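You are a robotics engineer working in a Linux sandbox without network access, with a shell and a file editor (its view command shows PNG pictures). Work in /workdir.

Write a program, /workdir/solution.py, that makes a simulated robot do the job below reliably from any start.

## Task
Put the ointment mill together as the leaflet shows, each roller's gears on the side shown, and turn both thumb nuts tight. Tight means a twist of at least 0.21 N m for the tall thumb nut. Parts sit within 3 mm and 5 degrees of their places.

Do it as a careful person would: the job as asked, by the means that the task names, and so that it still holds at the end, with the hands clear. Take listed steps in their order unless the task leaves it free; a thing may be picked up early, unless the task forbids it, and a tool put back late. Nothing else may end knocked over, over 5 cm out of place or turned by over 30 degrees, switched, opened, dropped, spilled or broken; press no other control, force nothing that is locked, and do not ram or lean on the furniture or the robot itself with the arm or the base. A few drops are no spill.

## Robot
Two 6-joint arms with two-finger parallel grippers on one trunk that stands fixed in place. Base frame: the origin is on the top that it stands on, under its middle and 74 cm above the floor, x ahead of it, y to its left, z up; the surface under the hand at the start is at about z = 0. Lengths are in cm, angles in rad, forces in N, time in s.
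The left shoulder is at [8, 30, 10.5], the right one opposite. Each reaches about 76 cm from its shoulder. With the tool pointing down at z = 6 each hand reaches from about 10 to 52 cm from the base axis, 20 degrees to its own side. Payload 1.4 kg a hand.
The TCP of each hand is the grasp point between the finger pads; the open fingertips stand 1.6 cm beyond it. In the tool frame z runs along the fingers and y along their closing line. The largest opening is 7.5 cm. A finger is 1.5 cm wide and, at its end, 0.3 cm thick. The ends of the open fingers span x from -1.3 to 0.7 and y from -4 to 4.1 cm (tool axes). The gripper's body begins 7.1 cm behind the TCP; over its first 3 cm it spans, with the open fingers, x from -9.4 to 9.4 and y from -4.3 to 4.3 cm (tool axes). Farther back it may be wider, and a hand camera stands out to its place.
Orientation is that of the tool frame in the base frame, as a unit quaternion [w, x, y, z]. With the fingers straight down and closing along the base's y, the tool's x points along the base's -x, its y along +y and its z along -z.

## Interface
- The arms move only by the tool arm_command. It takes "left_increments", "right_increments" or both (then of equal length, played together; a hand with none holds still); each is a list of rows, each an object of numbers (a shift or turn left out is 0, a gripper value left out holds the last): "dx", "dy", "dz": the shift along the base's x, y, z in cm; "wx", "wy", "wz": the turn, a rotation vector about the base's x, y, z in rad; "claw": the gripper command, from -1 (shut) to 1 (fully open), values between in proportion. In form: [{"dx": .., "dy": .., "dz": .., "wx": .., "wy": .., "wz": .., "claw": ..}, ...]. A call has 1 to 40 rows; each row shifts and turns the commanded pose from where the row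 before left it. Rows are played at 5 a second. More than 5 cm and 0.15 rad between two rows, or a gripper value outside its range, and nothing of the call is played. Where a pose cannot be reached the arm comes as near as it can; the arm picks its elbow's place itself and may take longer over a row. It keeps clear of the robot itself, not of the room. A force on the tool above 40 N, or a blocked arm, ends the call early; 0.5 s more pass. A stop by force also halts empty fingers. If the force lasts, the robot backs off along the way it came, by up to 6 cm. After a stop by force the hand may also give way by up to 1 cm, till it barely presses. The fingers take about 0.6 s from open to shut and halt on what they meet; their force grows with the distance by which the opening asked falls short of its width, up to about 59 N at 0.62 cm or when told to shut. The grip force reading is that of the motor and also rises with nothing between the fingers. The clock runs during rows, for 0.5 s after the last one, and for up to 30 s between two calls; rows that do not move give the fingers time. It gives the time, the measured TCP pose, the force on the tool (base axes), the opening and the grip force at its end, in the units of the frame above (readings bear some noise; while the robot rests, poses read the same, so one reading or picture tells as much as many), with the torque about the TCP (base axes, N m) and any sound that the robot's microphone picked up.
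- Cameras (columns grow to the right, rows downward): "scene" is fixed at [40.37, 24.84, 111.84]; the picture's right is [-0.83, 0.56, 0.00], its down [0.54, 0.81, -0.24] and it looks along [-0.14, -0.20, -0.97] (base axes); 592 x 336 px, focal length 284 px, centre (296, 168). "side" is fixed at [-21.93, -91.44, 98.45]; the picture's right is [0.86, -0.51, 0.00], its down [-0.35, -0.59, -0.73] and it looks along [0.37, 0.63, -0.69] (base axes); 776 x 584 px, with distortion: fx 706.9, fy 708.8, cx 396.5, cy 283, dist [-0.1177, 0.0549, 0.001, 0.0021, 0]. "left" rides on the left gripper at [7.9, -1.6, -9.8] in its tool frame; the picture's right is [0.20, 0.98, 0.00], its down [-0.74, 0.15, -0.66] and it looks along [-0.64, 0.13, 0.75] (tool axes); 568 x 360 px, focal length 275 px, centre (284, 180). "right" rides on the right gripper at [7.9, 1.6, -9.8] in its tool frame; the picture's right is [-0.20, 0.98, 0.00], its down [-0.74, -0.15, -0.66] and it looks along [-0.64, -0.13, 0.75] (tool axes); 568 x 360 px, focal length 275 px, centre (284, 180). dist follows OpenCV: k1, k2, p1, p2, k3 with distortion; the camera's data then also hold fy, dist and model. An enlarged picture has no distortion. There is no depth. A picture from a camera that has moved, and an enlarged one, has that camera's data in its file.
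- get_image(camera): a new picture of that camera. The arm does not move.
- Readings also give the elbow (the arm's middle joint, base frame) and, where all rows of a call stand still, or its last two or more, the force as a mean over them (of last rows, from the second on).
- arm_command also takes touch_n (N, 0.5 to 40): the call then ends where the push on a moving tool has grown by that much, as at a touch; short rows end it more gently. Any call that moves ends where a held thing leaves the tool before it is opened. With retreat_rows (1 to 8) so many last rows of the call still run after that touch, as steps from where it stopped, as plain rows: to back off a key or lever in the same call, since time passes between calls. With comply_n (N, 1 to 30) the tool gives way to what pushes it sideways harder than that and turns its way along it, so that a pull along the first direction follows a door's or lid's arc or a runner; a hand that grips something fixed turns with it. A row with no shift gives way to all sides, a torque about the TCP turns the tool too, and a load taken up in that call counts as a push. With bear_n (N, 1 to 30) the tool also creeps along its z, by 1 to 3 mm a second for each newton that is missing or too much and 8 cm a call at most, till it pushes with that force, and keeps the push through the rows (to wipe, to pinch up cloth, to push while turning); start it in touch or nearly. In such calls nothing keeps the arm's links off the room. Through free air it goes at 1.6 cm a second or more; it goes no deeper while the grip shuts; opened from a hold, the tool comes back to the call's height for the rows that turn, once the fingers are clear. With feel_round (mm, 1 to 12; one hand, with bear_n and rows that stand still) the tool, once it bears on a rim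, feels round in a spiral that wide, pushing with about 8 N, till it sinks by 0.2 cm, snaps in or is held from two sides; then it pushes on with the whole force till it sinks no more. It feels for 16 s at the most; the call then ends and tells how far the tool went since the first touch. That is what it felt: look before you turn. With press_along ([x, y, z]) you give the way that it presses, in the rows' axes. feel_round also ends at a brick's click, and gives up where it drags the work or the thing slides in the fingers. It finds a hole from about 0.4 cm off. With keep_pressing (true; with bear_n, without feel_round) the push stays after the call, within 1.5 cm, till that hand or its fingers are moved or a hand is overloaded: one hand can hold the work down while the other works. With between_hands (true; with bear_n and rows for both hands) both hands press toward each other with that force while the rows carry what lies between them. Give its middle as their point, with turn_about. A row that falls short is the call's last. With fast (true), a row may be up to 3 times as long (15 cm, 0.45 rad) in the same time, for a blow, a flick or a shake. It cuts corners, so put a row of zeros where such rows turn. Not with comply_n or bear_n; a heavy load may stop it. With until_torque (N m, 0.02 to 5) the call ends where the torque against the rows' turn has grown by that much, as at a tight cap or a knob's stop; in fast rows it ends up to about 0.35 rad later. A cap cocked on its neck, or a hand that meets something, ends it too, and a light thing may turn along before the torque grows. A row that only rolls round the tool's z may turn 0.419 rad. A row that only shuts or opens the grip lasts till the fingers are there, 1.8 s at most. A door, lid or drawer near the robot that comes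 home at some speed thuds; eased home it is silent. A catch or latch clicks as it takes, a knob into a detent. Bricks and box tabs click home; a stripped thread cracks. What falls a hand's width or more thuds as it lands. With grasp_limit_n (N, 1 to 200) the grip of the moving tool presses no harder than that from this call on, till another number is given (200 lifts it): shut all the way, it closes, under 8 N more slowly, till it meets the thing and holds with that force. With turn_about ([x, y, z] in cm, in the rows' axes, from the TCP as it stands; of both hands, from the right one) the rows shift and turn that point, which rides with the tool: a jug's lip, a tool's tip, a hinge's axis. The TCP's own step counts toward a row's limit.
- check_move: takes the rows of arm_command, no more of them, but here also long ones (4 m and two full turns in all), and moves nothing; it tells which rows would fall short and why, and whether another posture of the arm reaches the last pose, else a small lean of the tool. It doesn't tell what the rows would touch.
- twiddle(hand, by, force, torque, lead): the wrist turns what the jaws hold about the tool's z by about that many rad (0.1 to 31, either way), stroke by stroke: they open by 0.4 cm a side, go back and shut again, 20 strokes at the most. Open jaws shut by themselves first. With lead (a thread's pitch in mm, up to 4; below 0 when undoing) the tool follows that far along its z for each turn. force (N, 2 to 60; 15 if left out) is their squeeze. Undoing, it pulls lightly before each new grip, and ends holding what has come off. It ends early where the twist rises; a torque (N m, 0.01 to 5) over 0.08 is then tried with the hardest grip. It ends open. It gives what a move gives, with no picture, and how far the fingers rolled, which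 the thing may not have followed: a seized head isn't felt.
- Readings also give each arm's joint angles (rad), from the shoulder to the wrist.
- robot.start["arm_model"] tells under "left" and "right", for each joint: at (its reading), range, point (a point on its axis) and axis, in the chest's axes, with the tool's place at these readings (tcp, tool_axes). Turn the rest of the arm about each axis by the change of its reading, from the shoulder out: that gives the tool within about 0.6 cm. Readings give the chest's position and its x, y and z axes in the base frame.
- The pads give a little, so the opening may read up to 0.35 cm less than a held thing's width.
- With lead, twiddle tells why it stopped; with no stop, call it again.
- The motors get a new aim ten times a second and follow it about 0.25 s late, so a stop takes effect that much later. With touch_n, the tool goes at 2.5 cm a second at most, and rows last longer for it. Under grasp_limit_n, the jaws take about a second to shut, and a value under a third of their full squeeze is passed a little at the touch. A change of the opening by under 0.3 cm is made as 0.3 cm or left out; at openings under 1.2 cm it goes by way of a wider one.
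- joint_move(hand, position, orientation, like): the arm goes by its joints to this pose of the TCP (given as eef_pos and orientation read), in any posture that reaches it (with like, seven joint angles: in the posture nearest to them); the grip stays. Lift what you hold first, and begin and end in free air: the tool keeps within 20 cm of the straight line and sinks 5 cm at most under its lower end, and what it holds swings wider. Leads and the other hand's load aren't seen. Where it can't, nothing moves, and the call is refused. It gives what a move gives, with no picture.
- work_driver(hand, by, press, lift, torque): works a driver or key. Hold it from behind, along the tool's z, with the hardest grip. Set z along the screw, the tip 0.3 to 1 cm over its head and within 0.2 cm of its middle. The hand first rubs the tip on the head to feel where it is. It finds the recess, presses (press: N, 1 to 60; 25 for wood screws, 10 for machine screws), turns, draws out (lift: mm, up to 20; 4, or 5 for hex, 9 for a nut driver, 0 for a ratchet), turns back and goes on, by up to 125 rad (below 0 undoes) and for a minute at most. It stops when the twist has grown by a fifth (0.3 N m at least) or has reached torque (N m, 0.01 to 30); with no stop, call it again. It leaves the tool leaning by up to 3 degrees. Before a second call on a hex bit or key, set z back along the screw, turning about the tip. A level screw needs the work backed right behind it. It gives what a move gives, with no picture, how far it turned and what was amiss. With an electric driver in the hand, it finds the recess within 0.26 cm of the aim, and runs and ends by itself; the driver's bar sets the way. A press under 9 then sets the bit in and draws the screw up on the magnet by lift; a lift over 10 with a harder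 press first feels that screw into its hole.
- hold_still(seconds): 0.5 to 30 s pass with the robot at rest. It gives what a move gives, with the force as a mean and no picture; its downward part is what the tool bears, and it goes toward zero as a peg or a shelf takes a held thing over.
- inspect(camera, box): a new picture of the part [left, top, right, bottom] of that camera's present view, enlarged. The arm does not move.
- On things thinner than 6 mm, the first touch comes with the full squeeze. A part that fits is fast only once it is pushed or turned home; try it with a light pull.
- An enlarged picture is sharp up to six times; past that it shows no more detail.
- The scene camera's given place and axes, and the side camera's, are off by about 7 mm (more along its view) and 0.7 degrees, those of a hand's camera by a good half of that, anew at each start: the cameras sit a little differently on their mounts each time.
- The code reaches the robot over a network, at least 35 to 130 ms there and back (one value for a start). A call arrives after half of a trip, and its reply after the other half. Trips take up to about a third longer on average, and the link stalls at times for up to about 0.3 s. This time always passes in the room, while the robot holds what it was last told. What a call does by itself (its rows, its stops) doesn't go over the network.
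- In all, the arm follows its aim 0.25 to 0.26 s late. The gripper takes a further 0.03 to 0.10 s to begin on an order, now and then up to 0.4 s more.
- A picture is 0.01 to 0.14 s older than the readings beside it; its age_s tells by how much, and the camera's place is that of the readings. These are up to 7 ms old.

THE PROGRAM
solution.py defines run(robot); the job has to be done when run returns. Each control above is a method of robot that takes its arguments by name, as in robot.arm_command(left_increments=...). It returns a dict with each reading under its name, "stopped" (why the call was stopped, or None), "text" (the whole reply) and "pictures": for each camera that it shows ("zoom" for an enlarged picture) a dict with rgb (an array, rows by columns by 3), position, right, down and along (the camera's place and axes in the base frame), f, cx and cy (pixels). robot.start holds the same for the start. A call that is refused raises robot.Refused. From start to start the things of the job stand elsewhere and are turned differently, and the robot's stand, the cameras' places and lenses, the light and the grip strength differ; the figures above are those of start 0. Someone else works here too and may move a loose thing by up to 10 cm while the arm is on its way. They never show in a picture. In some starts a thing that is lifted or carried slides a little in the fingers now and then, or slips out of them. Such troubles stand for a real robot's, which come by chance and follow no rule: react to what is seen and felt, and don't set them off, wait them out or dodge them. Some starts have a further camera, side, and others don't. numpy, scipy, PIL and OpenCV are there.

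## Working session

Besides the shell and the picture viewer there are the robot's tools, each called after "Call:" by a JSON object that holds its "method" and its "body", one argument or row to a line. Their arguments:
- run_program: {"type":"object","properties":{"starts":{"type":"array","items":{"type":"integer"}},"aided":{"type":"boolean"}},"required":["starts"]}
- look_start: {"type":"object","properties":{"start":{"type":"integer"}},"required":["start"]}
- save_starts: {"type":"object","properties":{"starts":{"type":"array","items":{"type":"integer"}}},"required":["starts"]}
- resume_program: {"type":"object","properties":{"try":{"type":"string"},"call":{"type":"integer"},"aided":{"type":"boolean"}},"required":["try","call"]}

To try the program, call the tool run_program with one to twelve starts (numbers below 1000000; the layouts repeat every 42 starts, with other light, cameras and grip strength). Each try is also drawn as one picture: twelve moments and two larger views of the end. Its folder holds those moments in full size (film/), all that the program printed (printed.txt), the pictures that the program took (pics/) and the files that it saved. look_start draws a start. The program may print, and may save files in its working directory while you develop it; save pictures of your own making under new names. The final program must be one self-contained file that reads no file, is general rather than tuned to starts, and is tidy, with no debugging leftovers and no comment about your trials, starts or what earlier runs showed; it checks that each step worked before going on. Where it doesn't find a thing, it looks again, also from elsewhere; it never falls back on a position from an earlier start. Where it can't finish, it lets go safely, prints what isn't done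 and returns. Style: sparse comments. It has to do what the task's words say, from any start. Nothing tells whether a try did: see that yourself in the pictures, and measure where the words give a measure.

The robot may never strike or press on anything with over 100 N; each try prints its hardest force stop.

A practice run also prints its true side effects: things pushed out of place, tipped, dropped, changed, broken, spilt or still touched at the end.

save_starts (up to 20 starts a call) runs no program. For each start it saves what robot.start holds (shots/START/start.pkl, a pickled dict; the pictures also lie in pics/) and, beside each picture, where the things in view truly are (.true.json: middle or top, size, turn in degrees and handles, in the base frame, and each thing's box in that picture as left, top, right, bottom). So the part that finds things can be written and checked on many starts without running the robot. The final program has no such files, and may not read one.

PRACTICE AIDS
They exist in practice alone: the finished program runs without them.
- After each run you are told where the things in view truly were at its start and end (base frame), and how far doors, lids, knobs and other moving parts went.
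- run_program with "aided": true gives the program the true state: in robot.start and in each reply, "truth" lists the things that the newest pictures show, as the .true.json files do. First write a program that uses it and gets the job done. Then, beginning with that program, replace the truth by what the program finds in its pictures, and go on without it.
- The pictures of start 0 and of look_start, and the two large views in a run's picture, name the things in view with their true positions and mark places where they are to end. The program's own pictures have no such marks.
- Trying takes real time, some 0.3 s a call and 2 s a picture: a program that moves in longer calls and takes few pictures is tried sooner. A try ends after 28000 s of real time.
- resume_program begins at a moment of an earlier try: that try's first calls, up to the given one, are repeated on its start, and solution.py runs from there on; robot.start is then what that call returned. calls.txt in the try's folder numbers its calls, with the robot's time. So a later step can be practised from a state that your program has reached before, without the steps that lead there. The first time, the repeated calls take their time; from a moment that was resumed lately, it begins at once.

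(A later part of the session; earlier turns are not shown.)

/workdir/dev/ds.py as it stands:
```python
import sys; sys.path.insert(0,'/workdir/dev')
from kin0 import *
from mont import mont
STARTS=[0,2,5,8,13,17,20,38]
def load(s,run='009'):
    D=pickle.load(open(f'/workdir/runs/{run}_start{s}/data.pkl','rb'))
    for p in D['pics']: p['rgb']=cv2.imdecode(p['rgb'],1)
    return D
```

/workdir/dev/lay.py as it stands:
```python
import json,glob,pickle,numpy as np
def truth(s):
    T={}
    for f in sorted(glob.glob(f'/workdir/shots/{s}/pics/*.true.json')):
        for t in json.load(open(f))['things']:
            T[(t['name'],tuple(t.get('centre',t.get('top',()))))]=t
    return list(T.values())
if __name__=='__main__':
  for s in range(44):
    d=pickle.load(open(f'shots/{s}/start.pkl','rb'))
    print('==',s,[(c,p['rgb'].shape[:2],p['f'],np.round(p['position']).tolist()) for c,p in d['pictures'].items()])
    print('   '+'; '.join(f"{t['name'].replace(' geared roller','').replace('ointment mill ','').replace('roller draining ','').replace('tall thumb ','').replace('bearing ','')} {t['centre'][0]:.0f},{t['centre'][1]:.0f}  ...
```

```bash
cd /workdir; cat src/g_job.py
```

```text
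# ---------------------------------------------------------------- the job

class Seat:
    """A part's place on the frame. It is brought to `approach` and lined up by its key points over the gate: the
    height at which it meets the frame, and the one under which it has surely gone in."""

    def __init__(self, kind, T, approach, gate, keys, tolerance, slide=0.0):
        self.kind, self.T, self.approach, self.gate = kind, T, np.array(approach), gate
        self.keys, self.tolerance, self.slide = np.array(keys), np.array(tolerance), slide


SEATS = [Seat(PAN, shift(2.45, 0, FLOOR), (-0.8, 0, 12.4), (8.5, 7.5), [(-6, 0, 0), (6, 0, 0)], (0.25, 0.17), slide=0.8),
         *(Seat(kind, shift(x, 0, AXLE) @ rz(-PI / 2), (0, 0, 8.3), (3.5, 2.6), [(-6.2, 0, 0), (6.2, 0, 0)], (0.15, 0.15))
           for kind, x in zip(ROLLERS, SLOTS)),
         *(Seat(BAR, shift(SLOTS[1], STUD_Y * s, WALL_TOP - 2.4), (0, 0, 6), (2.8, 2.0), [(2.1, 0, 2.4), (-1, 0, 2.4)], (0.12, 0.12))
           for s in BOTH),
         Seat(HOPPER, shift(STUD_X, 0, 10.7), (0, 0, 4.5), (1.6, 1.1), [(0, STUD_Y * s, 2) for s in BOTH], (0.12, 0.12)),
         *(Seat(NUT, shift(STUD_X, STUD_Y * s, 13.7), (0, 0, 3), (0.6, 0.3), [(0, 0, 0)], (0.1, 0.1)) for s in BOTH),
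         Seat(CHUTE, shift(-6.95, 0, FLOOR), (-1, 0, 4), (1.5, 0.9), [(-0.4, 6.4 * s, 0) for s in BOTH], (0.13, 0.13))]
LIFT = np.array([0, 0, 4.5])
NUT_START, NUT_HOME, NUT_OPENING = 13.7, 13.1, 5.15
FREE_TWIST, FULL_TWIST = 0.19, 0.48  # N m as read, of which about 0.12 is the joints' friction


def withdrawn(tool, distance=5.0):
    """The tool drawn back and up, in the plane of the fingers."""
    way = unit((tool[..., 2, :3] - EZ) * (1, 0, 1))
    return tool @ shift(*np.moveaxis(way * distance, -1, 0))


def from_above(tools):
    return tools[..., 2, 2] < -0.6


def crowding(giver):
    """For each grip of the giver's load: how near it would bring the two hands."""
    P = apply(giver.hold @ giver.load.kind.grips, hand_model(-giver.side, 5.0)[0].skin)
    room = giver.hand[0].distance(P.reshape(-1, 3), 4).reshape(len(P), -1).min(1)
    return np.where(room > 1, 2 / room.clip(1, 4), np.inf)


def nearest(poses, T):
    """Which of the poses is turned most like T."""
    return norm(gap(poses, T)[:, 3:], axis=1).argmin()


class Job(Bench):
    def __init__(self, robot):
        super().__init__(robot)
        self.tried, self.placed = {}, {}

    # ------------------------------------------------------------ choosing hands and grips

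    def strain(self, arm, tools, straight, reserve):
        """How awkward these tool poses are, with a straight lift from them; endless where out of reach."""
        q = arm.ik(np.array([tools, shift(z=straight) @ tools]))
        left = arm.reserve(q).min(0)
        across = np.maximum(-arm.side * q[0, ..., 0] - 0.9, 0)
        cost = 0.15 / (0.1 + abs(left)) + 0.3 * q[0, ..., 4] ** 2 + 2 * (1 + tools[..., 2, 2]) + across * (arm.side * tools[..., 1, 3] < 0)
        return np.where(left > reserve, cost, np.inf)

    def grips(self, arm, thing, T, straight=1.0, reserve=0.03, cants=(0,)):
        """For each grip of the thing at T: its least cost over the thing's symmetries and the fingers' cants,
        and the poses of the thing and of the tool that have it."""
        kind = thing.kind
        poses, cants = np.tile(T @ kind.turns, (len(cants), 1, 1)), np.repeat(cants, len(kind.turns))[:, None]
        tools = poses[:, None] @ kind.grips @ about((0, 0, 1), (rz if kind is NUT else rx)(cants))
        costs = self.strain(arm, tools, straight, reserve) + 6 * abs(cants) + 0.1 * norm(kind.grips[:, :2, 3], axis=1)
        hand = hand_model(arm.side, kind.widths[1] + kind.slack)[0]
        costs[(lowest(kind.model, tools @ inv(kind.grips)) < -0.9) | (lowest(hand, tools) < 0)] = np.inf
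        for i, column in enumerate(costs.T):
            for fit in np.array_split(np.argsort(column)[:np.isfinite(column).sum()], [1, 6]):
                if len(fit) and np.argmin(column) in fit:
                    way = [tools[fit, i], withdrawn(tools[fit, i], 2), withdrawn(tools[fit, i]), shift(*LIFT / 2) @ tools[fit, i]]
                    q = arm.reach(np.array(way))
                    room = self.clearance(arm, q.reshape(-1, 6), kind.width(kind.grips[i]) + kind.slack, thing).reshape(4, -1).min(0)
                    column[fit] += np.where((room > 0) & (arm.reserve(q).min(0) > -0.01), 0.3 / (0.3 + abs(room)) - 1, np.inf)
        best = costs.argmin(0)
        return costs.min(0) + 1, poses[best], tools[best, range(len(best))]

    def spots(self, thing):
        """Poses on bare table at which the thing could be set down."""
        P = np.c_[rng.uniform((11, -55), (55, 55), (2500, 2)), np.zeros(2500)]
        size = norm((thing.model.hi - thing.model.lo)[:2]) / 2
        edge = cv2.distanceTransform(np.uint8(self.plan.table & self.plan.seen), cv2.DIST_L2, 3) * Plan.CELL
        P = P[self.plan.at(edge, self.plan.project(P)) > size]
        for model, T in [(t.model, t.T) for t in self.besides(thing)] + [(KEEP_OUT, np.eye(4))]:
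            P = P[model.distance(apply(inv(T), P + 0.5 * EZ), 20) > size + 2.5]
        places = shift(*P[:500].T) @ rz(rng.uniform(-PI, PI, len(P[:500])))
        return np.vstack([places @ lay for lay in thing.kind.lays])

    def next_move(self, thing, seat):
        """The arm, its grip and what it does next: fit the thing, set it down to take it anew, or pass it on."""
        def both(*where, **options):
            return map(np.array, zip(*(self.grips(arm, thing, *where, **options) for arm in self.arms)))

        kind = thing.kind
        square = kind in ROLLERS or any(arm.load for arm in self.arms) or (kind is NUT and abs(thing.T[2, 2]) > 0.7)
        take, sources, tools = both(thing.T, cants=(0,) if square else (0, 0.2, -0.2, 0.38, -0.38))
        for i, arm in enumerate(self.arms):
            if arm.load:
                take[i], take[1 - i] = np.inf, take[1 - i] + crowding(arm)
        give, goals, _ = both(self.frame.T @ seat.T, seat.gate[0] + 0.8, 0.05)
        give[:, ~from_above(kind.grips)] = np.inf
        tried = self.tried.setdefault(seat, np.zeros(take.shape))
        take += 0.5 * tried + 0.3 * tried.sum(1, keepdims=True)
        costs, action = take + give, functools.partial(self.fit_in, seat)
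        if kind is BAR and np.isinf(take[:, from_above(kind.grips)]).all():
            costs, action = take, functools.partial(self.hold_out, dict(zip(self.arms, give.clip(0, 4))))
        elif np.isinf(costs).all() and np.isfinite(take).any():
            spots, action = self.spots(thing), self.put_down
            there = np.stack([self.strain(arm, spots[:, None] @ kind.grips, 1, 0.14) for arm in self.arms], 1)
            far = 0.01 * (norm(spots[:, :2, 3] - thing.T[:2, 3], axis=1) + 2 * norm(spots[:, :2, 3] - self.frame.T[:2, 3], axis=1))
            far += 1 - spots[:, 2, 2]
            for n, s in enumerate(np.argsort((take + there).min((1, 2)) + (there + give).min((1, 2)).clip(0, 50) + far)[:30]):
                here, poses, _ = both(spots[s], 1, 0.12)
                via = take + here + min((here + give).min(), 50) + far[s]
                if via.min() < costs.min():
                    costs, goals = via, poses
                if costs.min() < 50 and n > 2:
                    break
        if np.isinf(costs).all():
            raise Trouble(f"no hand can bring the {kind.name} from where it lies")
        best = np.unravel_index(costs.argmin(), costs.shape)
        arm, thing.T = self.arms[best[0]], sources[best]
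        tried[best] += 1
        return arm, inv(thing.T) @ tools[best], functools.partial(action, arm, goals[best])

    # ------------------------------------------------------------ taking and setting down

    def widest(self, arm, thing, grip):
        """How far the fingers have room to open round the thing."""
        q = arm.reach(np.array([withdrawn(thing.T @ grip, distance) for distance in (0, 2, 5)]))
        openings = np.linspace(min(thing.kind.width(grip) + 3.6, FULL_OPENING), thing.kind.width(grip) + thing.kind.slack, 3)
        return next((opening for opening in openings if self.clearance(arm, q, opening, thing).min() > 0.2), openings[-1])

    def pick(self, arm, thing, grip, reach):
        kind = thing.kind
        self.travel(arm, arm.reach(withdrawn(thing.T @ grip)))
        arm.claw(self.widest(arm, thing, grip))
        if not self.locate(arm, thing, reach):
            return False
        arm.line(withdrawn(thing.T @ grip, 3))
        if not self.locate(arm, thing, 1.5):
            return False
        arm.line(withdrawn(thing.T @ grip, 0.15))
        self.locate(arm, thing, 0.7)
        arm.trim(thing.T @ grip, [(0, 0, TIP)], (0.18, 0.18, 0.13))
        arm.claw(0)
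        if not arm.holds(kind, grip):
            arm.claw(kind.width(grip) + kind.slack)
            arm.line(withdrawn(arm.tool))
            raise Trouble(f"the fingers missed the {kind.name}")
        square = min(kind.grips, key=lambda option: norm(option - grip))
        self.known = [other for other in self.known if other is not thing]
        arm.load, arm.hold = thing, inv(square @ nudge(gap(thing.T @ square, arm.tool) * (1, 0, 1, 0, 1, 0)))
        if self.other(arm).load:
            self.let_go(self.other(arm))
        self.lift(arm)
        if not self.inspect_load(arm, self.look(arm)):
            raise Trouble(f"the {kind.name} sits wrongly in the fingers")
        return True

    def lift(self, arm):
        """Raises the load straight up, off the table or out of the frame."""
        corners = apply(inv(self.frame.T) @ arm.tool @ arm.hold, arm.load.model.corners)
        inside = abs(corners.mean(0)[:2] - (SLOTS[1], 0)).max() < 7
        rise = max(LIFT[2], inside * (WALL_TOP + 1.5 - corners[:, 2].min()))
        if corners[:, 2].min() < STUD_TOP + 1:
            arm.line(shift(z=rise) @ arm.tool)

    def let_go(self, arm, push=()):
        """Opens the fingers, pushes the thing on with them if need be, and draws back."""
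        thing = arm.load
        thing.T, arm.load = arm.tool @ arm.hold, None
        arm.claw(thing.kind.width(inv(arm.hold)) + thing.kind.slack)
        if push:
            arm.line(shift(*push) @ arm.tool, 0.3)
            arm.line(shift(*-0.5 * unit(push)) @ arm.tool, 0.3)
        arm.line(withdrawn(arm.tool))

    def need_room(self, arm, T):
        q = arm.reach(T @ inv(arm.hold))
        if self.clearance(arm, q[None])[0] < -0.4 or norm(gap(arm.fk(q) @ arm.hold, T)[3:]) > 0.1:
            raise Trouble(f"the {arm.load.kind.name} has slid too far in the fingers")

    def put_down(self, arm, T):
        thing = arm.load
        self.travel(arm, arm.reach(shift(*LIFT) @ T @ inv(arm.hold)))
        self.inspect_load(arm, self.look(arm))
        self.need_room(arm, T)
        arm.line(shift(z=-0.3) @ T @ inv(arm.hold), 0.6)
        self.let_go(arm)
        thing.T = T
        self.locate(arm, thing, 1.5)

    def hold_out(self, onward, arm, _):
        """Holds the load where the other hand can take it by its top, with a grip whose onward cost is low."""
        thing, taker, angles = arm.load, self.other(arm), rng.uniform(-PI, PI, (3, 20000))
        poses = shift(*rng.uniform((22, -12, 24), (42, 12, 32), (20000, 3)).T) @ rz(angles[0]) @ ry(angles[1]) @ rz(angles[2])
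        poses = poses[(self.strain(arm, poses @ inv(arm.hold), 3, 0.15) < 4) & (arm.side * poses[:, 1, 2] < 0)][:1000]
        poses = poses[self.clearance(arm, arm.reach(poses @ inv(arm.hold)), coarse=True) > 2]
        tops = from_above(thing.kind.grips)
        costs = self.strain(taker, poses[:, None] @ thing.kind.grips[tops], 4, 0.2) + (crowding(arm) + onward[taker])[tops]
        costs = np.sort(costs)[:, :2].mean(1) + self.strain(arm, poses @ inv(arm.hold), 3, 0.15)
        self.travel(arm, arm.reach(poses[costs.argmin()] @ inv(arm.hold)))
        self.inspect_load(arm, self.look(arm))
        thing.T = arm.tool @ arm.hold

    # ------------------------------------------------------------ fitting

    def sight(self, arm):
        view = self.look(arm)
        self.anchor(arm, view)
        self.inspect_load(arm, view)

    def line_up(self, arm, seat, T):
        """Brings the load over the pose T, so that the shoulder alone lowers it there and a little farther."""
        for _ in range(4):
            goal, keys = T @ inv(arm.hold), apply(arm.hold, seat.keys)
            hover = arm.fk(arm.reach(shift(z=-0.3) @ goal) - arm.lowering(0.9))
            if norm(apply(arm.tool, keys) - apply(hover, keys), axis=1).max() > 0.9:
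                arm.line(shift(z=0.2) @ hover)
            elif not arm.trim(hover, keys, (0.4, 0.4, 0.3)) + arm.trim(goal, keys, (*seat.tolerance, 0.2), coast=True):
                return
            self.sight(arm)

    def offsets(self, arm, seat, T):
        return apply(arm.tool @ arm.hold - T, seat.keys)

    def height(self, arm, seat, T):
        return self.offsets(arm, seat, T)[:, 2].max()

    def work_down(self, arm, seat, T, level):
        """Jiggles the load toward T while it sinks, and tells whether it got under the level."""
        drift = np.zeros(6)
        for size, press in ((0.7, 0.022), (1.1, 0.024), (1.1, 0.03), (1.1, 0.035), (1.1, 0.035)):
            if self.height(arm, seat, T) < level:
                break
            before = arm.tool[2, 3]
            step = arm.steer(shift(z=self.height(arm, seat, T)) @ T @ inv(arm.hold), apply(arm.hold, seat.keys))
            drift += 0.7 * step * (size > 1)
            arm.jiggle(step + drift, press, size)
            self.sight(arm)
            if size > 1 and arm.tool[2, 3] > before - 0.1:
                break
        return self.height(arm, seat, T) < level

    def enter(self, arm, seat, T):
        """Gets the load through the gate, trying anew a little to the side where it stays caught."""
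        top, through = seat.gate
        level = through
        for attempt in range(8):
            self.need_room(arm, T)
            aside = shift(*0.9 * np.sqrt(attempt) * seat.tolerance * (np.cos(2.4 * attempt), np.sin(2.4 * attempt))) @ T
            self.line_up(arm, seat, shift(z=top) @ aside)
            arm.dip(self.height(arm, seat, T) - top + 0.7)
            self.sight(arm)
            level = np.clip(self.height(arm, seat, T) - top + through - 0.15, level, through + 0.2)
            if through < self.height(arm, seat, T) < top - 0.25:
                arm.dip(self.height(arm, seat, T) - through + 0.5)
                self.sight(arm)
            if self.work_down(arm, seat, aside, level) and abs(self.offsets(arm, seat, T).mean(0)[:2]).max() < 0.85:
                return
            arm.dip(self.height(arm, seat, T) - top - 0.7)
            self.sight(arm)
        raise Trouble(f"the {seat.kind.name} does not go in")

    def fit_in(self, seat, arm, T):
        thing, short = arm.load, shift(-seat.slide) @ T
        self.travel(arm, arm.reach(shift(*seat.approach) @ T @ inv(arm.hold)))
        self.sight(arm)
        self.enter(arm, seat, short)
        arm.line(short @ inv(arm.hold), 0.5)
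        self.sight(arm)
        self.work_down(arm, seat, short, 0.1 if seat.kind is NUT else 0.3)
        x, _, z = self.offsets(arm, seat, T).mean(0)
        self.let_go(arm, (thing.kind.slack / 2 + 0.6 - x, 0, np.clip(0.1 - z, -0.5, 0)) if seat.slide else ())
        self.check(arm, thing, seat, T)

    def check(self, arm, thing, seat, T):
        """Sees whether the part sits in its place, and in doubt looks again from elsewhere."""
        places = self.viewpoints(arm, apply(T, thing.model.middle), 19, 28)
        places = sorted(places, key=lambda q: -(arm.fk(q) @ arm.mount)[2, 3])[:12:4]
        sightings = []
        for place in [None, *places]:
            if place is not None:
                self.travel(arm, place)
            view = self.look(arm)
            self.anchor(arm, view)
            found = view.best_fit(thing.model, T, [0.3] * 3 + [0.05] * 3, self.covers(arm, thing), [T, thing.T])
            off = apply(found.T - T, seat.keys)
            if found.share > 0.35 and found.count > 25:
                sightings.append(found)
                thing.fitted = off[:, 2].max() < 0.38 and abs(off.mean(0)).max() < 0.6
                if thing.fitted or len(sightings) == 3:
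                    break
        if not sightings:
            raise Trouble(f"the {thing.kind.name} is not in its place")
        thing.T = np.array(T if thing.fitted else sightings[-1].T)
        self.known.append(thing)

    def bring(self, seat):
        for _ in range(8):
            loose = [t for t in self.things if t.kind is seat.kind and not t.fitted]
            if not loose:
                raise Trouble(f"no {seat.kind.name} is to be seen")
            thing = max(loose, key=lambda t: t in self.known)
            arm, grip, carry_on = self.next_move(thing, seat)
            if self.pick(arm, thing, grip, 3 if self.tried[seat].sum() < 3 else 4.5):
                carry_on()
            if thing.fitted:
                return thing
        raise Trouble(f"the {seat.kind.name} does not stay in its place")

    # ------------------------------------------------------------ screwing

    def stroke(self, arm, nut, grip):
        """The longest run of poses of the nut, turning clockwise, that the arm can follow with this grip."""
        poses = nut.T @ rz(-ALL_ROUND)
        q = arm.ik(np.array([poses, shift(z=1) @ poses]) @ grip)
        fine = (arm.reserve(q).min(0) > 0.03) & (self.clearance(arm, q[1], NUT_OPENING, nut) > 0.2)
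        runs = [list(run) for good, run in itertools.groupby(np.tile(range(len(fine)), 2), fine.__getitem__) if good]
        return poses[max(runs, key=len, default=[])]

    def regrip(self, arm, nut, grip, turns):
        """Goes back over the nut to where a stroke begins, and takes hold of it."""
        back = turns[nearest(turns @ grip, arm.tool)::-1]
        arm.follow(arm.reach(np.array([*shift(z=1) @ back, shift(z=0.2) @ turns[0]]) @ grip))
        found = self.look(arm).best_fit(NUT.model, nut.T, [0.25] * 3 + [0.01] * 3, self.covers(arm, nut), [nut.T])
        if found.share > 0.45:
            off = (found.T - nut.T)[:3, 3]
            arm.correction = shift(*-0.4 * off[:2]) @ arm.correction
            turns[:, 2, 3] = nut.T[2, 3] = np.clip(nut.T[2, 3] + 0.6 * off[2], NUT_HOME + 0.1, NUT_START)
        arm.trim(turns[0] @ grip, [(0, 0, TIP)], (0.2, 0.2, 0.15))
        arm.claw(0)
        if not arm.holds(NUT, grip):
            nut.fitted = found.share > 0.45
            self.known = [thing for thing in self.known if thing is not nut or nut.fitted]
            raise Trouble("the fingers missed the thumb nut")

    def withstands(self, arm, nut):
        """Turns on in small steps while the nut resists, and tells whether it took the full twist."""
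        for q in arm.reach(about(nut.T[:3, 3], rz(-np.arange(0.09, 0.7, 0.04))) @ arm.tool):
            arm.play([q - arm.offset + arm.sag(q)] * 2)
            if not FREE_TWIST < arm.moment[2] < FULL_TWIST:
                break
        return arm.moment[2] >= FULL_TWIST

    def tighten(self, nut):
        """Runs the nut down with a grip that slips before the thread is strained, till it withstands two grips in a row."""
        grip = NUT.grips[nearest(NUT.grips, ry(PI - 0.52))]
        turns, arm = max(((self.stroke(arm, nut, grip), arm) for arm in self.arms), key=lambda pair: len(pair[0]))
        self.travel(arm, arm.reach(withdrawn(turns[len(turns) // 2] @ grip)))
        arm.claw(NUT_OPENING)
        self.anchor(arm, self.look(arm))
        arm.line(shift(z=1) @ turns[len(turns) // 2] @ grip)
        held = 0
        for _ in range(36):
            self.regrip(arm, nut, grip, turns[held * len(turns) // 3:])
            held = held + 1 if self.withstands(arm, nut) else 0
            ahead = ALL_ROUND[1:len(turns) - nearest(turns @ grip, arm.tool)]
            if len(ahead) and arm.moment[2] <= FREE_TWIST:
                with contextlib.suppress(Trouble):  # the fingers may slide off a nut that has come home
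                    arm.follow(arm.reach(about(nut.T[:3, 3], rz(-ahead)) @ arm.tool), grasp_limit_n=30)
            if arm.moment[2] > FREE_TWIST:
                arm.play([arm.read])
            arm.claw(NUT_OPENING)
            if held == 2:
                break
        arm.line(withdrawn(arm.tool))
        if held < 2 or nut.T[2, 3] > NUT_HOME + 0.5:
            raise Trouble("the thumb nut does not screw down tight")

    # ------------------------------------------------------------ the whole

    def free_hand(self, arm):
        """Sets down whatever the hand holds and draws it back."""
        if arm.loaded:
            self.lift(arm)
            spots, grip = self.spots(arm.load), inv(arm.hold)
            costs = self.strain(arm, spots @ grip, LIFT[2], 0.05) + 0.03 * norm(spots[:, :2, 3] - self.frame.T[:2, 3], axis=1)
            costs[lowest(arm.hand[0], spots @ grip) < -0.3] = np.inf
            spots = spots[np.argsort(costs - spots[:, 2, 2])[:min(60, np.isfinite(costs).sum())]]
            room = np.min([self.clearance(arm, arm.reach(withdrawn(spots @ grip, back))) for back in (0, 5)], axis=0)
            return self.put_down(arm, spots[np.argmax(room > min(0.4, room.max() - 0.05))])
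        arm.load = None
        if arm.tool[2, 3] < 22:
            arm.claw(arm.opening + 1.5)
            arm.line(withdrawn(arm.tool, 3))

    def prepare(self):
        for arm in self.arms:
            arm.jump(np.r_[arm.q[0], STANCES[0, 1:]])
        self.survey(thorough=True)
        if not self.frame:
            raise Trouble("the frame is not to be seen")
        self.calibrate()

    def install(self, seat):
        if seat not in self.placed or not self.placed[seat].fitted:
            self.placed[seat] = self.bring(seat)
        if seat.kind is NUT:
            self.tighten(self.placed[seat])

    def persist(self, step, *arguments):
        """Does a step, and after any trouble clears the hands, looks the table over and tries again."""
        for attempt in itertools.count():
            try:
                if attempt:
                    for arm in self.arms:
                        self.free_hand(arm)
                    self.survey(thorough=attempt > 1)
                return step(*arguments)
            except Exception:
                if attempt == 9:
                    raise


def run(robot):
    job, open_seats = Job(robot), list(SEATS)
    try:
        job.persist(job.prepare)
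        while open_seats:
            job.persist(job.install, open_seats[0])
            del open_seats[0]
        print("The mill is put together and both thumb nuts are tight.")
    except Exception as trouble:
        print(f"Gave up: {trouble}. Not done: {', '.join(seat.kind.name for seat in open_seats)}.")
    for step, arm in itertools.product((job.free_hand, job.stand), job.arms):
        with contextlib.suppress(Trouble, robot.Refused):
            step(arm)
```

```bash
cd /workdir; cat src/c_parts.py; cat dev/t20.py; cat dev/x4.py; cat dev/x2.py
```

```text
# ---------------------------------------------------------------- the parts (cm; x, y as in the assembled mill)

SLOTS = (6.7, 2.5, -1.7)
STUD_X, STUD_Y, STUD_TOP = 4.6, 6.25, 14.3
FLOOR, WALL_TOP, AXLE = 3.0, 11.5, 8.5
TIP = 1.5
UPRIGHT = np.eye(4)[None]


def slotted(lo, hi, slots):
    """The spans that the slots leave standing."""
    ends = sorted([lo, hi] + [slot + 0.55 * s for slot in slots for s in BOTH])
    return zip(ends[::2], ends[1::2])


def pin(centre, foot, top, taper, tip):
    return Solid([(*p, z) for radius, z in ((0.28, foot), (0.28, top - taper), (tip, top)) for p in circle(centre, radius, 12)], smooth=True)


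def frame_model():
    solids = [box((-10.1, 10.1), (-8.48, 8.48), (0.5, FLOOR), bevel=0.3),
              box((-4.29, -4.04), (-5.45, 5.45), (FLOOR, 3.13)), box((8.6, 9.1), (-5.55, 5.55), (FLOOR, 4.15))]
    for s in BOTH:
        y, low, top = (5.55 * s, 6.95 * s), AXLE - 0.5, WALL_TOP
        solids += [pin((-7.35, 6.41 * s), FLOOR, 4.52, 0.3, 0.1), pin((STUD_X, STUD_Y * s), top, STUD_TOP + 0.03, 0.13, 0.19),
                   box((-4.1, 9.1), y, (FLOOR, low))]
        solids += [prism([(low, a), (low, b), (top - 0.3, b), (top, b - 0.3), (top, a + 0.3), (top - 0.3, a)],
                         1, *y, bevel=0.06) for a, b in slotted(-4.1, 9.1, SLOTS)]
    return Model(solids)


def rack_model():
    solids = [box((-7, 7), (-12.42, 12.42), (0, 0.3), bevel=0.1)]
    for s in BOTH:
        x = (5.86 * s, 6.66 * s)
        solids += [box(x, (-12.42, 7.28), (0.3, 3.4))]
        solids += [box(x, y, (3.4, 4.48)) for y in slotted(-12.42, 7.28, [T[1, 3] for T in CRADLES])]
    return Model(solids)


def roller_model(*discs):
    end = max(8.28, *(x for _, x, _ in discs))
    return Model([drum((0, 0), 2.08, 0, -5.22, 5.22, bevel=0.25), drum((0, 0), 0.48, 0, -8.28, end)]
                 + [drum((0, 0), radius, 0, a, b, bevel=0.1) for radius, a, b in discs])


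def pan_model():
    def ring(inset):
        return [(x * 5.35 + (0.65 - inset) * np.cos(a), y * 4.57 + (0.65 - inset) * np.sin(a))
                for k, (x, y) in enumerate(((1, 1), (-1, 1), (-1, -1), (1, -1))) for a in (k + np.arange(3) / 2) * PI / 2]
    outer, inner = ring(0), ring(0.2)
    return Model([prism([outer[i - 1], outer[i], inner[i], inner[i - 1]], 2, 0.05, 1.78, bevel=0.13, smooth=True) for i in range(12)]
                 + [prism(ring(0.15), 2, 0.12, 0.3, smooth=True)])


def bar_model():
    legs = [box((x - 0.49, x + 0.49), (-0.69, 0.69), (0, 2.41), bevel=0.06) for x in (-4.2, 0, 4.2)]
    return Model([box((-6.2, 6.2), (-0.71, 0.71), (2.41, 3.6), bevel=0.06)] + legs, rim((2.1, 0), 0.377, 3.6))


def hopper_model():
    solids, holes = [], []
    for s in BOTH:
        solids += [box((1.85 * s, 2.19 * s), (-4.79, 4.79), (0, 3.7)), box((-1.85, 1.85), (4.45 * s, 4.79 * s), (0, 3.7)),
                   box((-1.2, 1.2), (4.79 * s, 7.4 * s), (2.0, 2.4))]
        holes += rim((0, STUD_Y * s), 0.397, 2.4)
    return Model(solids, holes)


def nut_model():
    return Model([drum((0, 0), 0.734, 2, 0, 1.58), drum((0, 0), 1.38, 2, 1.58, 2.89, bevel=0.08)], rim((0, 0), 0.33, 2.89))


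def chute_model():
    solids, holes = [prism([(1.63, -2.64), (5.26, 2.92), (5.1, 3.02), (1.47, -2.54)], 1, -4.6, 4.6)], []
    for s in BOTH:
        solids += [prism([(0, -2.8), (0, 2.2), (6.3, 2.2), (6.56, 1.94), (6.56, -0.11), (3.57, -2.8)], 1, 4.6 * s, 5.2 * s,
                         bevel=0.08), box((-1.4, 0.6), (5.2 * s, 7.4 * s), (0, 0.75), bevel=0.06)]
        holes += rim((-0.4, 6.4 * s), 0.375, 0.75)
    return Model(solids, holes)


def fingers(opening, pieces=4):
    sections = ((1.46, -0.53, 0, 0.27), (-1.19, -2.86, 0.02, 0.75), (-3.7, -5.1, 0.3, 1.78), (-5.6, -9.4, 0.3, 2.5),
                (-7.1, -9.4, 0, 1.5))
    return [Solid([(x, s * (opening / 2 + y), z) for z, back, *faces in sections[i:i + 2] for x in (back, 0.58) for y in faces])
            for s in BOTH for i in range(pieces)]


@functools.lru_cache(None)
def hand_model(side, opening):
    """The whole hand, and the part of it that its own camera sees."""
    seen = fingers(opening) + [box((-9.6, 0.7), (-4.3, 4.3), (-9.6, -7.1))]
    rod = [(x, y + a, z + b) for x, y, z in ((-1.5, 0, -12.3), (8, -1.7 * side, -11)) for a, b in circle((0, 0), 0.5, 4)]
    return Model(seen + [prism(circle((-4.4, 0), 3, 8), 2, -17, -9.6), Solid(rod),
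                         box((7.4, 9.7), (-0.5 * side, -2.9 * side), (-11.7, -9.3))]), Model(seen)


def grips_at(points, across, pitches, bite, ways=(0, PI)):
    """Tool poses that come from `across`'s z and close along its y, with the finger ends `bite` past each point."""
    return [shift(*point) @ across @ rz(way) @ ry(PI + pitch) @ shift(z=bite - TIP)
            for point in points for way in ways for pitch in np.radians(pitches)]


def lowest(model, T):
    return (T[..., 2, :3] @ model.corners.T).min(-1) + T[..., 2, 3]


def grounded(model, poses):
    return shift(z=-np.minimum(lowest(model, poses), 0)) @ poses


class Kind:
    """A sort of thing: its shape and colour, its symmetries (turns), how it may come to lie (rests),
    how it may be set down (lays) and how it may be held."""

    def __init__(self, name, model, colour, turns=UPRIGHT, rests=UPRIGHT, lays=None, grips=(), width=0.0, slack=2.0, weight=0.3,
                 painted=None):
        self.name, self.model, self.colour, self.slack, self.weight = name, model, colour, slack, weight
        self.turns, self.grips, self.painted = turns, np.array(grips), Model(painted) if painted else model
        self.rests, self.lays = grounded(model, rests), grounded(model, rests if lays is None else lays)
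        self.widths = np.broadcast_to(width, 3)

    def width(self, grip):
        """How wide it is between the fingers."""
        return self.widths[abs(grip[:3, 1]).argmax()]


def roller(colour, slope, *discs):
    model = roller_model(*discs)
    return Kind(colour + " roller", model, colour, rx(ALL_ROUND), ry([-slope]), width=4.15, slack=1.7, weight=4.6,
                painted=model.solids[2:], grips=grips_at([(0, 0, 0)], rz(0), range(-50, 11, 5), 0.6))


HALVES, ALL_ROUND, PITCHES = np.array([0, PI]), np.arange(48) * PI / 24, range(-50, 21, 10)
CRADLES = [shift(0, y, 3.9) for y in (-9.95, -2.45, 5.05)]
FRAME = Kind("frame", frame_model(), "blue")
LEAFLET = Kind("leaflet", Model([prism([(0, -9.65), (0, 9.65), (26.5, 4.6)], 1, -21, 21)]), "pale")
RACK = Kind("rack", rack_model(), "pale")
FULL_RACK = Kind("rack", Model(RACK.model.solids + [drum(T[1:3, 3], 2.08, 0, -5.22, 5.22, bevel=0.25) for T in CRADLES]), "pale")
RACK_BAY = Model([box((-7, 7), (-12.42, 7.28), (0, 4.48))])
RED = roller("red", 0.032, (2.62, -8.16, -7.24), (3.17, 8.87, 10.09))
YELLOW = roller("yellow", 0.043, (1.63, -8.16, -7.24), (2.62, 7.24, 8.16))
GREEN = roller("green", 0.0, (1.63, 7.24, 8.16))
ROLLERS = (RED, YELLOW, GREEN)
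PAN = Kind("drip pan", pan_model(), "pale", rz(HALVES), width=0.33, slack=1.4, weight=0.8,
           painted=[box((-5.95, 5.95), (-5.15, 5.15), (1.6, 1.75))],
           grips=grips_at([(-5.92, y, 1.2) for y in (-2.6, -1.3, 0, 1.3, 2.6)], rz(PI / 2), PITCHES, 0.5)
           + grips_at([(0, 5.14, 1.2)], rz(0), PITCHES, 0.5))
BAR = Kind("bearing bar", bar_model(), "yellow", rests=rx(np.arange(4) * PI / 2), width=(0, 1.4, 3.6), weight=2.2,
           grips=grips_at([(x, 0, 3.1) for x in (0, -4.2, 4.2)], rz(0), PITCHES, 0.35)
           + [grip for side, z in ((1, 1.8), (2, 1.1), (3, 1.8))
              for grip in grips_at([(x, 0, z) for x in (-4.2, 4.2)], rx(side * PI / 2), PITCHES, 0.2)])
HOPPER = Kind("hopper", hopper_model(), "pale", rz(HALVES), width=4.4, grips=grips_at([(0, 0, 2.4)], rz(PI / 2), PITCHES, 1.0))
NUT_LEAN = 1.21
NUT = Kind("thumb nut", nut_model(), "black", rz(ALL_ROUND), ry([0, NUT_LEAN, PI / 2, PI]), ry([0, NUT_LEAN, -NUT_LEAN, 1.9, -1.9]),
           grips_at([(0, 0, 2.35)], rz(0), range(-110, 111, 10), 0.5, [0]) + grips_at([(0, 0, 2)], rz(0), range(120, 241, 10), 0.4, [0]),
           width=2.75, slack=2.4)
CHUTE = Kind("chute", chute_model(), "pale", width=0.6, slack=1.8,
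             grips=grips_at([(0.2, 4.9 * s, 5.3) for s in BOTH], rz(0), PITCHES, 0.6))
LOOSE = (*ROLLERS, PAN, CHUTE, HOPPER, BAR, BAR, NUT, NUT)


exec(open('/workdir/dev/lib.py').read())
K=KINDS[sys.argv[2]]; n=0
for f in sorted(glob.glob(f'/workdir/runs/{sys.argv[1]}/v*.pkl'))[::int(sys.argv[3])]:
    v=loadview(f); x=next((x for x in v.d['fits'] if x['name']==K.name),None)
    if not x or v.d['load'] or lowest(K.model,x['prior'])>1.5: continue
    c=x['covers']; tr=[u for u in v.d['truth'] if K.name in u['name']]
    if not tr: continue
    u=min(tr,key=lambda u:norm(u['centre']-x['prior'][:3,3]))
    if norm(u['centre']-apply(x['prior'],K.model.middle))>4: continue
    t0=time.time(); M=[v.seek(K,T,3,c) for T in [x['prior'],*v.rivals(K,x['prior'],3,c)]]; e=np.array([v.evidence(K,m,c) for m in M]); e[0]*=1.08; tl=[np.degrees(np.arccos(np.clip(m.T[2,2],-1,1))) for m in M]; n+=1
    bad=abs(tl[e.argmax()]-u['tilt'])>10
    if bad or e.argmax(): print(f[-16:-4],'BAD' if bad else '',u['tilt'],round(tl[0]),e.round(),[round(m.share*100) for m in M],[round(100*v.painted(K,m.T,c)) for m in M],f'{time.time()-t0:.0f}s')
print(n)
def tip(b,th,seat,angle):
    for _ in range(4):
        arm,grip,_=b.next_move(th,seat)
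        if b.pick(arm,th,grip,3): break
    sp=b.spots(th); sp=sp[sp[:,2,2]>.9]; g=inv(arm.hold)
    sp=np.vstack([sp@R for R in (rx([angle,-angle]) if th.kind is BAR else np.vstack([rx([angle,-angle]),ry([angle,-angle])]))])
    sp=shift(z=np.maximum(.2-lowest(th.model,sp),1.2-lowest(hand_model(arm.side,7)[0],sp@g)))@sp
    c=b.strain(arm,sp@g,4.5,.1)+rng.uniform(0,4,len(sp))+sp[:,2,3]; sp=sp[np.argsort(c)[:min(60,np.isfinite(c).sum())]]
    T=sp[np.argmax(b.clearance(arm,arm.reach(sp@g),7)>.4)]
    b.travel(arm,arm.reach(shift(*LIFT)@T@g)); arm.line(T@g); arm.load=None; arm.claw(7); arm.line(withdrawn(arm.tool)); th.T=T; th.fitted=False
def main(robot,b):
    if b is None:
        b=Job(robot); b.done=0; b.persist(b.prepare)
        if CFG.get('leaf'):
            L=next((t for t in b.things if t.kind is LEAFLET),None)
            if L:
                p=apply(L.T,(-7.3,-10,4.4)); a=b.arms[int(p[1]<0)]; Q=b.viewpoints(a,p,15,24); C=a.fk(Q)@a.mount; b.travel(a,Q[np.argmax(C[:,0,2])]); v=b.look(a); u=v.project(p[None])[0]
                robot.inspect(camera=a.name,box=np.r_[u-(110,70),u+(110,70)].clip(0).tolist())
        for th in [t for t in b.things if t.kind in(BAR,NUT)]:
            try: tip(b,th,SEATS[4 if th.kind is BAR else 7],.8 if th.kind is BAR else rng.uniform(.8,1.5))
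            except Exception:
                log('tip failed',_tb.format_exc()[-200:])
                for a in b.arms: b.free_hand(a)
        b.survey(True)
    for i in (0,4,5,7,8)[b.done:]:
        b.tried.clear(); b.placed.clear(); b.arms[0].rest(); checkpoint(b,i)
        b.persist(b.bring,SEATS[i]); b.done+=1
    for arm in b.arms: b.stand(arm)
    log('DONE')
CFG['leaf']=1
def main(robot,b):
    if b is None:
        b=Job(robot); b.done=CFG.get('first',0); b.persist(b.prepare)
    for seat in SEATS[b.done:]:
        b.tried.clear(); b.placed.clear(); b.arms[0].rest(); checkpoint(b,b.done)
        b.persist(b.install,seat)
        b.done+=1
    for arm in b.arms: b.stand(arm)
    log('DONE')
```

```bash
cd /workdir; cat src/e_arm.py; cat dev/lib.py; cat dev/ed.py
```

```text
# ---------------------------------------------------------------- arms

LOW = np.array([-2.4, -1.2, 0.5, -1.5, -1.3, -2.03])
HIGH = np.array([2.4, 1.9, 2.9, 1.5, 1.3, 2.03])
STANCES = np.array([(2.0, -0.2, 1.5, 1.4, 0, 0), (0.1, -0.65, 1.8, 1.4, 0, 0), (1.1, -0.65, 1.8, 1.4, 0, 0),
                    (0.0, 0.5, 0.7, 1.4, 0, 0), (0.8, 0.55, 0.7, 1.4, 0, 0), (1.8, 0.55, 0.7, 1.4, 0, 0)])
WRIST_TO_TOOL = ry(PI) @ shift(4.4, 0, 16.63)
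FRICTION = np.array([0.010, 0.0175, 0.018, 0.021, 0.016, 0.016])
SHOULDER, STEERING = np.eye(6)[1], [0, 3, 4, 5]
STIFFNESS = np.array([8000, 8000, 8000, 1000, 1000, 1000])
LEAST_STEP = np.array([0.003, 0.007, 0.010, 0.005, 0.006, 0.004])
STEP_SCATTER = np.array([0.002, 0.004, 0.006, 0.003, 0.002, 0.002])
SWING = np.array([0.009, 0, 0, 0.028, 0.015, 0.03])
FULL_OPENING = 7.5
LINKS = [Model([box((-3.5, 3.5), (-4.5, 4.5), (-3, 30))]), Model([box((-3.5, 28), (-4.5, 4.5), (-3, 9.5))]),
         Model([box((-4, 4), (-4, 4), (-10.5, 3.5))])]


class Arm:
    """One arm. Its true joint angles q are those read plus offsets that are found by looking."""

    def __init__(self, robot, name, side):
        self.robot, self.name, self.side = robot, name, side
        self.correction = np.eye(4)
        self.offset = np.zeros(6)
        self.stiction = {way: np.full(6, 0.005) for way in BOTH}
        self.load = self.hold = None
        self.note(robot.start)
        self.aim = self.read
        self.mount = inv(self.tool) @ camera_pose(robot.start["pictures"][name])

    @property
    def base(self):
        return self.correction @ shift(6, 30 * self.side, 10.5)

    def links(self, q):
        q = np.asarray(q, float)
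        shoulder = self.base @ rz(q[..., 0]) @ shift(2) @ ry(q[..., 1])
        elbow = shoulder @ shift(z=26.4) @ ry(q[..., 2] - PI / 2)
        forearm = elbow @ shift(24.5, 0, 6) @ ry(q[..., 3] - PI / 2)
        return shoulder, elbow, forearm, forearm @ shift(z=-7.4) @ rx(q[..., 4]) @ rz(q[..., 5]) @ WRIST_TO_TOOL

    def fk(self, q):
        return self.links(q)[3]

    def ik(self, T):
        W = inv(self.base) @ T @ inv(WRIST_TO_TOOL)
        swing = np.arctan2(W[..., 1, 3], W[..., 0, 3])
        W = rz(-swing) @ W
        pitch = np.arctan2(W[..., 0, 2], W[..., 2, 2])
        r, z = W[..., 0, 3] - 2 + 7.4 * np.sin(pitch), W[..., 2, 3] + 7.4 * np.cos(pitch)
        upper, fore = 26.4, np.hypot(24.5, 6)
        bend = np.arccos(np.clip((r * r + z * z - upper ** 2 - fore ** 2) / (2 * upper * fore), -1, 1))
        lean = np.arctan2(r, z) - np.arctan2(fore * np.sin(bend), upper + fore * np.cos(bend))
        bend = bend + np.arctan2(6, 24.5)
        return np.stack([swing, lean, bend, pitch + PI - lean - bend, -np.arcsin(np.clip(W[..., 1, 2], -1, 1)),
                         np.arctan2(W[..., 1, 0], W[..., 1, 1])], -1)

    def reach(self, T):
        """Joint angles for tool poses, leaned outward about the finger ends as far as the joints need."""
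        for _ in range(8):
            q = self.ik(T)
            excess = np.maximum((q - self.offset - HIGH)[..., 3], (LOW + self.offset - q)[..., 2]) + 0.01
            hinge = shift(*np.moveaxis(apply(T, (0, 0, TIP)), -1, 0)) @ rz(q[..., 0])
            T = hinge @ ry(-0.4 * np.clip(excess, 0, 0.3)) @ inv(hinge) @ T
        return q

    def reserve(self, q):
        """How far these angles are from the joints' ends."""
        return np.minimum(q - self.offset - LOW, HIGH + self.offset - q).min(-1)

    @property
    def q(self):
        return self.read + self.offset

    @property
    def tool(self):
        return self.fk(self.q)

    def friction(self, q):
        """How far each motor's aim has to lead for the joint to move."""
        return FRICTION + 0.0176 * SHOULDER * np.maximum(np.sin(q[..., 1:2]), -0.6)

    def sag(self, q):
        """What the motors' aim needs on top of these angles to bear the weight."""
        own = np.array([0, -0.004, -0.003, 0, 0, 0])
        if not self.load:
            return own
        heights = apply(self.fk(q[..., None, :] + 1e-4 * np.eye(7, 6)) @ self.hold, self.load.model.middle)[..., 2]
        return own + self.load.kind.weight * (heights[..., :6] - heights[..., 6:]) / 1e-4 / STIFFNESS

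    @property
    def hand(self):
        return hand_model(self.side, round(max(self.opening, 0) * 5) / 5)

    def body(self, q):
        return list(zip(LINKS + [self.hand[0]], self.links(q)))

    def stance(self, i=0):
        return STANCES[i] * (self.side, 1, 1, 1, 1, 1) + self.offset

    def note(self, reply):
        w, x, y, z = reply[self.name + "_orientation"]
        self.read = self.ik(self.correction @ pose(Rotation.from_quat([x, y, z, w]).as_matrix(), reply[self.name + "_eef_pos"]))
        self.opening = reply[self.name + "_gripper_width"]
        self.force, self.moment = (np.array(reply[self.name + key]) for key in ("_ft_force", "_moment"))

    def command(self, rows, **options):
        """Gives the reason if the rows were cut short; the motors' aim is then set anew."""
        reply = self.robot.arm_command(**{self.name + "_increments": rows}, **options)
        self.note(reply)
        stopped = reply["stopped"] or next((key for key in reply if "out of reach" in key), None)
        if stopped:
            self.aim = self.read
            with contextlib.suppress(self.robot.Refused):
                self.jump(self.q)
        return stopped

    def play(self, aims, **options):
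        """Drives the motors through these aims, a row for each where the step allows."""
        rows = []
        for aim in np.clip(aims, LOW - 0.025, HIGH + 0.025):
            for n in itertools.count(2):
                T = inv(self.correction) @ self.fk(np.linspace(self.aim, aim, n))
                moves, turns = np.diff(T[:, :3, 3], axis=0), rotvec(T[1:] @ inv(T[:-1]))
                if norm(moves, axis=1).max() < 4.9 and norm(turns, axis=1).max() < 0.147:
                    break
            rows += [dict(zip(("dx", "dy", "dz", "wx", "wy", "wz"), row)) for row in np.c_[moves, turns].tolist()]
            self.aim = aim
        for first in range(0, len(rows), 40):
            stopped = self.command(rows[first:first + 40], **options)
            if stopped:
                raise Trouble(f"the {self.name} arm stopped: {stopped}")

    def jump(self, q):
        """Goes there by the robot's own joint move, after which the motors' aim is known exactly."""
        T = inv(self.correction) @ self.fk(q - self.offset)
        x, y, z, w = Rotation.from_matrix(T[:3, :3]).as_quat()
        self.note(self.robot.joint_move(hand=self.name, position=T[:3, 3].tolist(), orientation=[w, x, y, z]))
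        self.aim = q - self.offset

    def follow(self, path, **options):
        """Follows joint angles, with each motor's aim leading by its friction."""
        path = np.vstack([self.q, path])
        lead = self.friction(path[1:]) * np.clip(np.diff(path, axis=0) / 0.001, -1, 1)
        path = path - self.offset + self.sag(path)
        self.play([path[0] + 0.7 * lead[0], *(path[1:] + lead), path[-1] + lead[-1], path[-1]], **options)

    def line(self, goal, step=0.8):
        """Moves the tool straight to the goal."""
        d = gap(self.tool, goal)
        n = int(max(norm(d[:3]), 20 * norm(d[3:])) / step) + 1
        path = self.reach(np.array([self.tool @ nudge(d * (i + 1) / n) for i in range(n)]))
        if self.reserve(path).min() < -0.03:
            raise Trouble(f"the {self.name} arm does not reach there")
        self.follow(path)

    def pulse(self, step):
        """Makes the joints slip by a small step, and learns how hard each sticks."""
        before, way = self.read, np.sign(step)
        centre = before + self.sag(self.q) + step
        lead = way * (self.friction(self.q) + np.where(way > 0, self.stiction[1], self.stiction[-1]))
        self.play([centre + lead, centre + lead, centre])
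        short = np.clip((step - self.read + before) * way, -0.008, 0.008)
        for s in BOTH:
            self.stiction[s] = np.clip(self.stiction[s] + 0.6 * short * (way == s), -0.008, 0.022)

    def miss(self, goal, points, tolerance, coast):
        """How far these points of the tool are from the goal, in tolerances, and how each joint changes that.

        With coast, the goal lies lower and is to be reached later by the shoulder alone."""
        T = self.fk(self.q + 1e-4 * np.eye(7, 6))
        rows = np.c_[((apply(T, points) - apply(goal, points)) / tolerance).reshape(7, -1), gap(goal, T)[:, 3:] / 0.04]
        off, J = rows[6], (rows[:6] - rows[6]).T / 1e-4
        heights = np.arange(len(points)) * 3 + 2
        return [x - coast * np.multiply.outer(J[:, 1], x[heights].sum(0) / J[heights, 1].sum()) for x in (off, J)]

    def trim(self, goal, points, tolerance, coast=False, tries=8):
        """Pulses joints till the points are within the tolerance, along the base's axes. Gives the count of pulses."""
        joints = STEERING if coast else range(6)
        for attempt in range(tries + 1):
            off, J = self.miss(goal, points, tolerance, coast)
            if abs(off).max() < 1 + 0.6 * attempt / tries or attempt == tries:
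                return attempt
            options = []
            for used in (list(c) for n in range(1, 7) for c in itertools.combinations(joints, n)):
                step, d = np.zeros(6), np.linalg.lstsq(J[:, used], -off, rcond=None)[0]
                step[used] = np.sign(d) * np.clip(abs(d), LEAST_STEP[used], 0.06)
                options.append((norm(off + J @ step) ** 2 + norm(J[:, used] * STEP_SCATTER[used]) ** 2, step))
            self.pulse(min(options, key=lambda option: option[0])[1])

    def steer(self, goal, points):
        """The step of base and wrist that puts these points over the goal."""
        off, J = self.miss(goal, points, 0.15, True)
        return np.linalg.lstsq(J[:, STEERING], -off, rcond=None)[0].clip(-0.04, 0.04) @ np.eye(6)[STEERING]

    def lowering(self, depth):
        return SHOULDER * depth / (norm(self.tool[:2, 3] - self.base[:2, 3]) - 2)

    def dip(self, depth):
        """Lowers the tool by the shoulder alone, while friction holds the other joints."""
        step = self.lowering(depth)
        lead = (self.friction(self.q) + 0.7 * self.stiction[1 if depth > 0 else -1].clip(0)) * np.sign(step)
        self.play(self.read + self.sag(self.q) + [*np.linspace(lead, step + lead, 4), step + lead, step])

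    def jiggle(self, step, press, size):
        """Bears down by the shoulder while base and wrist take a step and swing about it, swelling and dying away."""
        rows, press = np.arange(36)[:, None], press * SHOULDER
        waves = np.sin(2 * PI * rows / (5.0, 3.3, 1, 5.6, 6.3, 4.4) + rng.uniform(0, 2 * PI, 6))
        swing = (FRICTION * (SWING > 0) + size * SWING * np.sin(PI * rows / 35)) * waves + 0.4 * press * (waves - 1)
        down = self.friction(self.q) * SHOULDER + press
        self.play(self.read + step + self.sag(self.q) + [*(swing + down), down, down, press])

    def claw(self, opening):
        self.command([{"claw": float(np.clip(2 * opening / FULL_OPENING - 1, -1, 1))}, {"dx": 0.0}], grasp_limit_n=200)

    def holds(self, kind, grip):
        return max(0.1, kind.width(grip) - 0.5) < self.opening < kind.width(grip) + 0.4

    @property
    def loaded(self):
        return self.load and self.holds(self.load.kind, inv(self.hold))

    def rest(self):
        self.note(self.robot.hold_still(seconds=0.5))


import sys,time,glob,pickle; sys.path.insert(0,'/workdir/dev')
from ds import load,STARTS,mont
from lay import truth
for f in sorted(glob.glob('/workdir/src/*.py')): exec(compile(open(f).read(),f,'exec'))
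np.set_printoptions(precision=2,suppress=True,linewidth=180)
def dots(view,model,T,covers=(),k=1,im=None,good=(0,255,0)):
    if im is None: im=((cv2.resize(view.rgb[...,::-1],None,fx=k,fy=k,interpolation=cv2.INTER_CUBIC)/255)**.6*255).astype(np.uint8)
    P,uv,n=view.edges(model,T,covers)
    o,w=view.steps(uv,n,3); ok=((abs(o)<1.2)&(w>.3)).any(1)
    for q,g in zip(uv,ok): cv2.circle(im,tuple(int(v) for v in (q*k-.5)*16),14,good if g else (0,0,255),-1,cv2.LINE_AA,4)
    return im
def toolpose(r,h):
    w,x,y,z=r[h+'_orientation']; return pose(Rotation.from_quat([x,y,z,w]).as_matrix(),r[h+'_eef_pos'])
def loadplan(f):
    eye,png,seen,col=pickle.load(open(f,'rb')); p=Plan(eye); p.rgb=cv2.imdecode(png,1); p.seen=np.unpackbits(seen)[:p.seen.size].reshape(p.seen.shape)>0; p.table_colour=col; return p
KINDS={k.name:k for k in (FRAME,RACK,LEAFLET,*LOOSE)}
def loadview(f):
    d=pickle.load(open(f,'rb')); v=View(cv2.imdecode(d['png'],1),d['camera'],275,(284,180)); v.table_colour=d['colour']; v.d=d; v.file=f
    for x in d['fits']:
        x['covers']=[(KINDS[n].model if n in KINDS else hand_model(d['side'],round(max(d['opening'],0)*5)/5)[1],v.camera@X,g) for n,X,g in x['covers']]
        x['T']=v.camera@x['T']; x['prior']=v.camera@x['prior']
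    c=d['fits'][0]['covers']
    if c: v.fingers=v.silhouette(*c[0][:2])
    return v
def sub(f,a,b,n=1):
    p='/workdir/'+('' if '/' in f else 'src/')+f; s=open(p).read()
    assert s.count(a)>=1,('missing',f,a[:70]); assert n==0 or s.count(a)==n,('many',s.count(a),f,a[:70])
    open(p,'w').write(s.replace(a,b))
def span(f,a,z,b):
    p='/workdir/'+('' if '/' in f else 'src/')+f; s=open(p).read(); assert s.count(a)==1,(s.count(a),f,a); i=s.index(a); j=s.index(z,i+1) if z else len(s)
    open(p,'w').write(s[:i]+b+s[j:])
```

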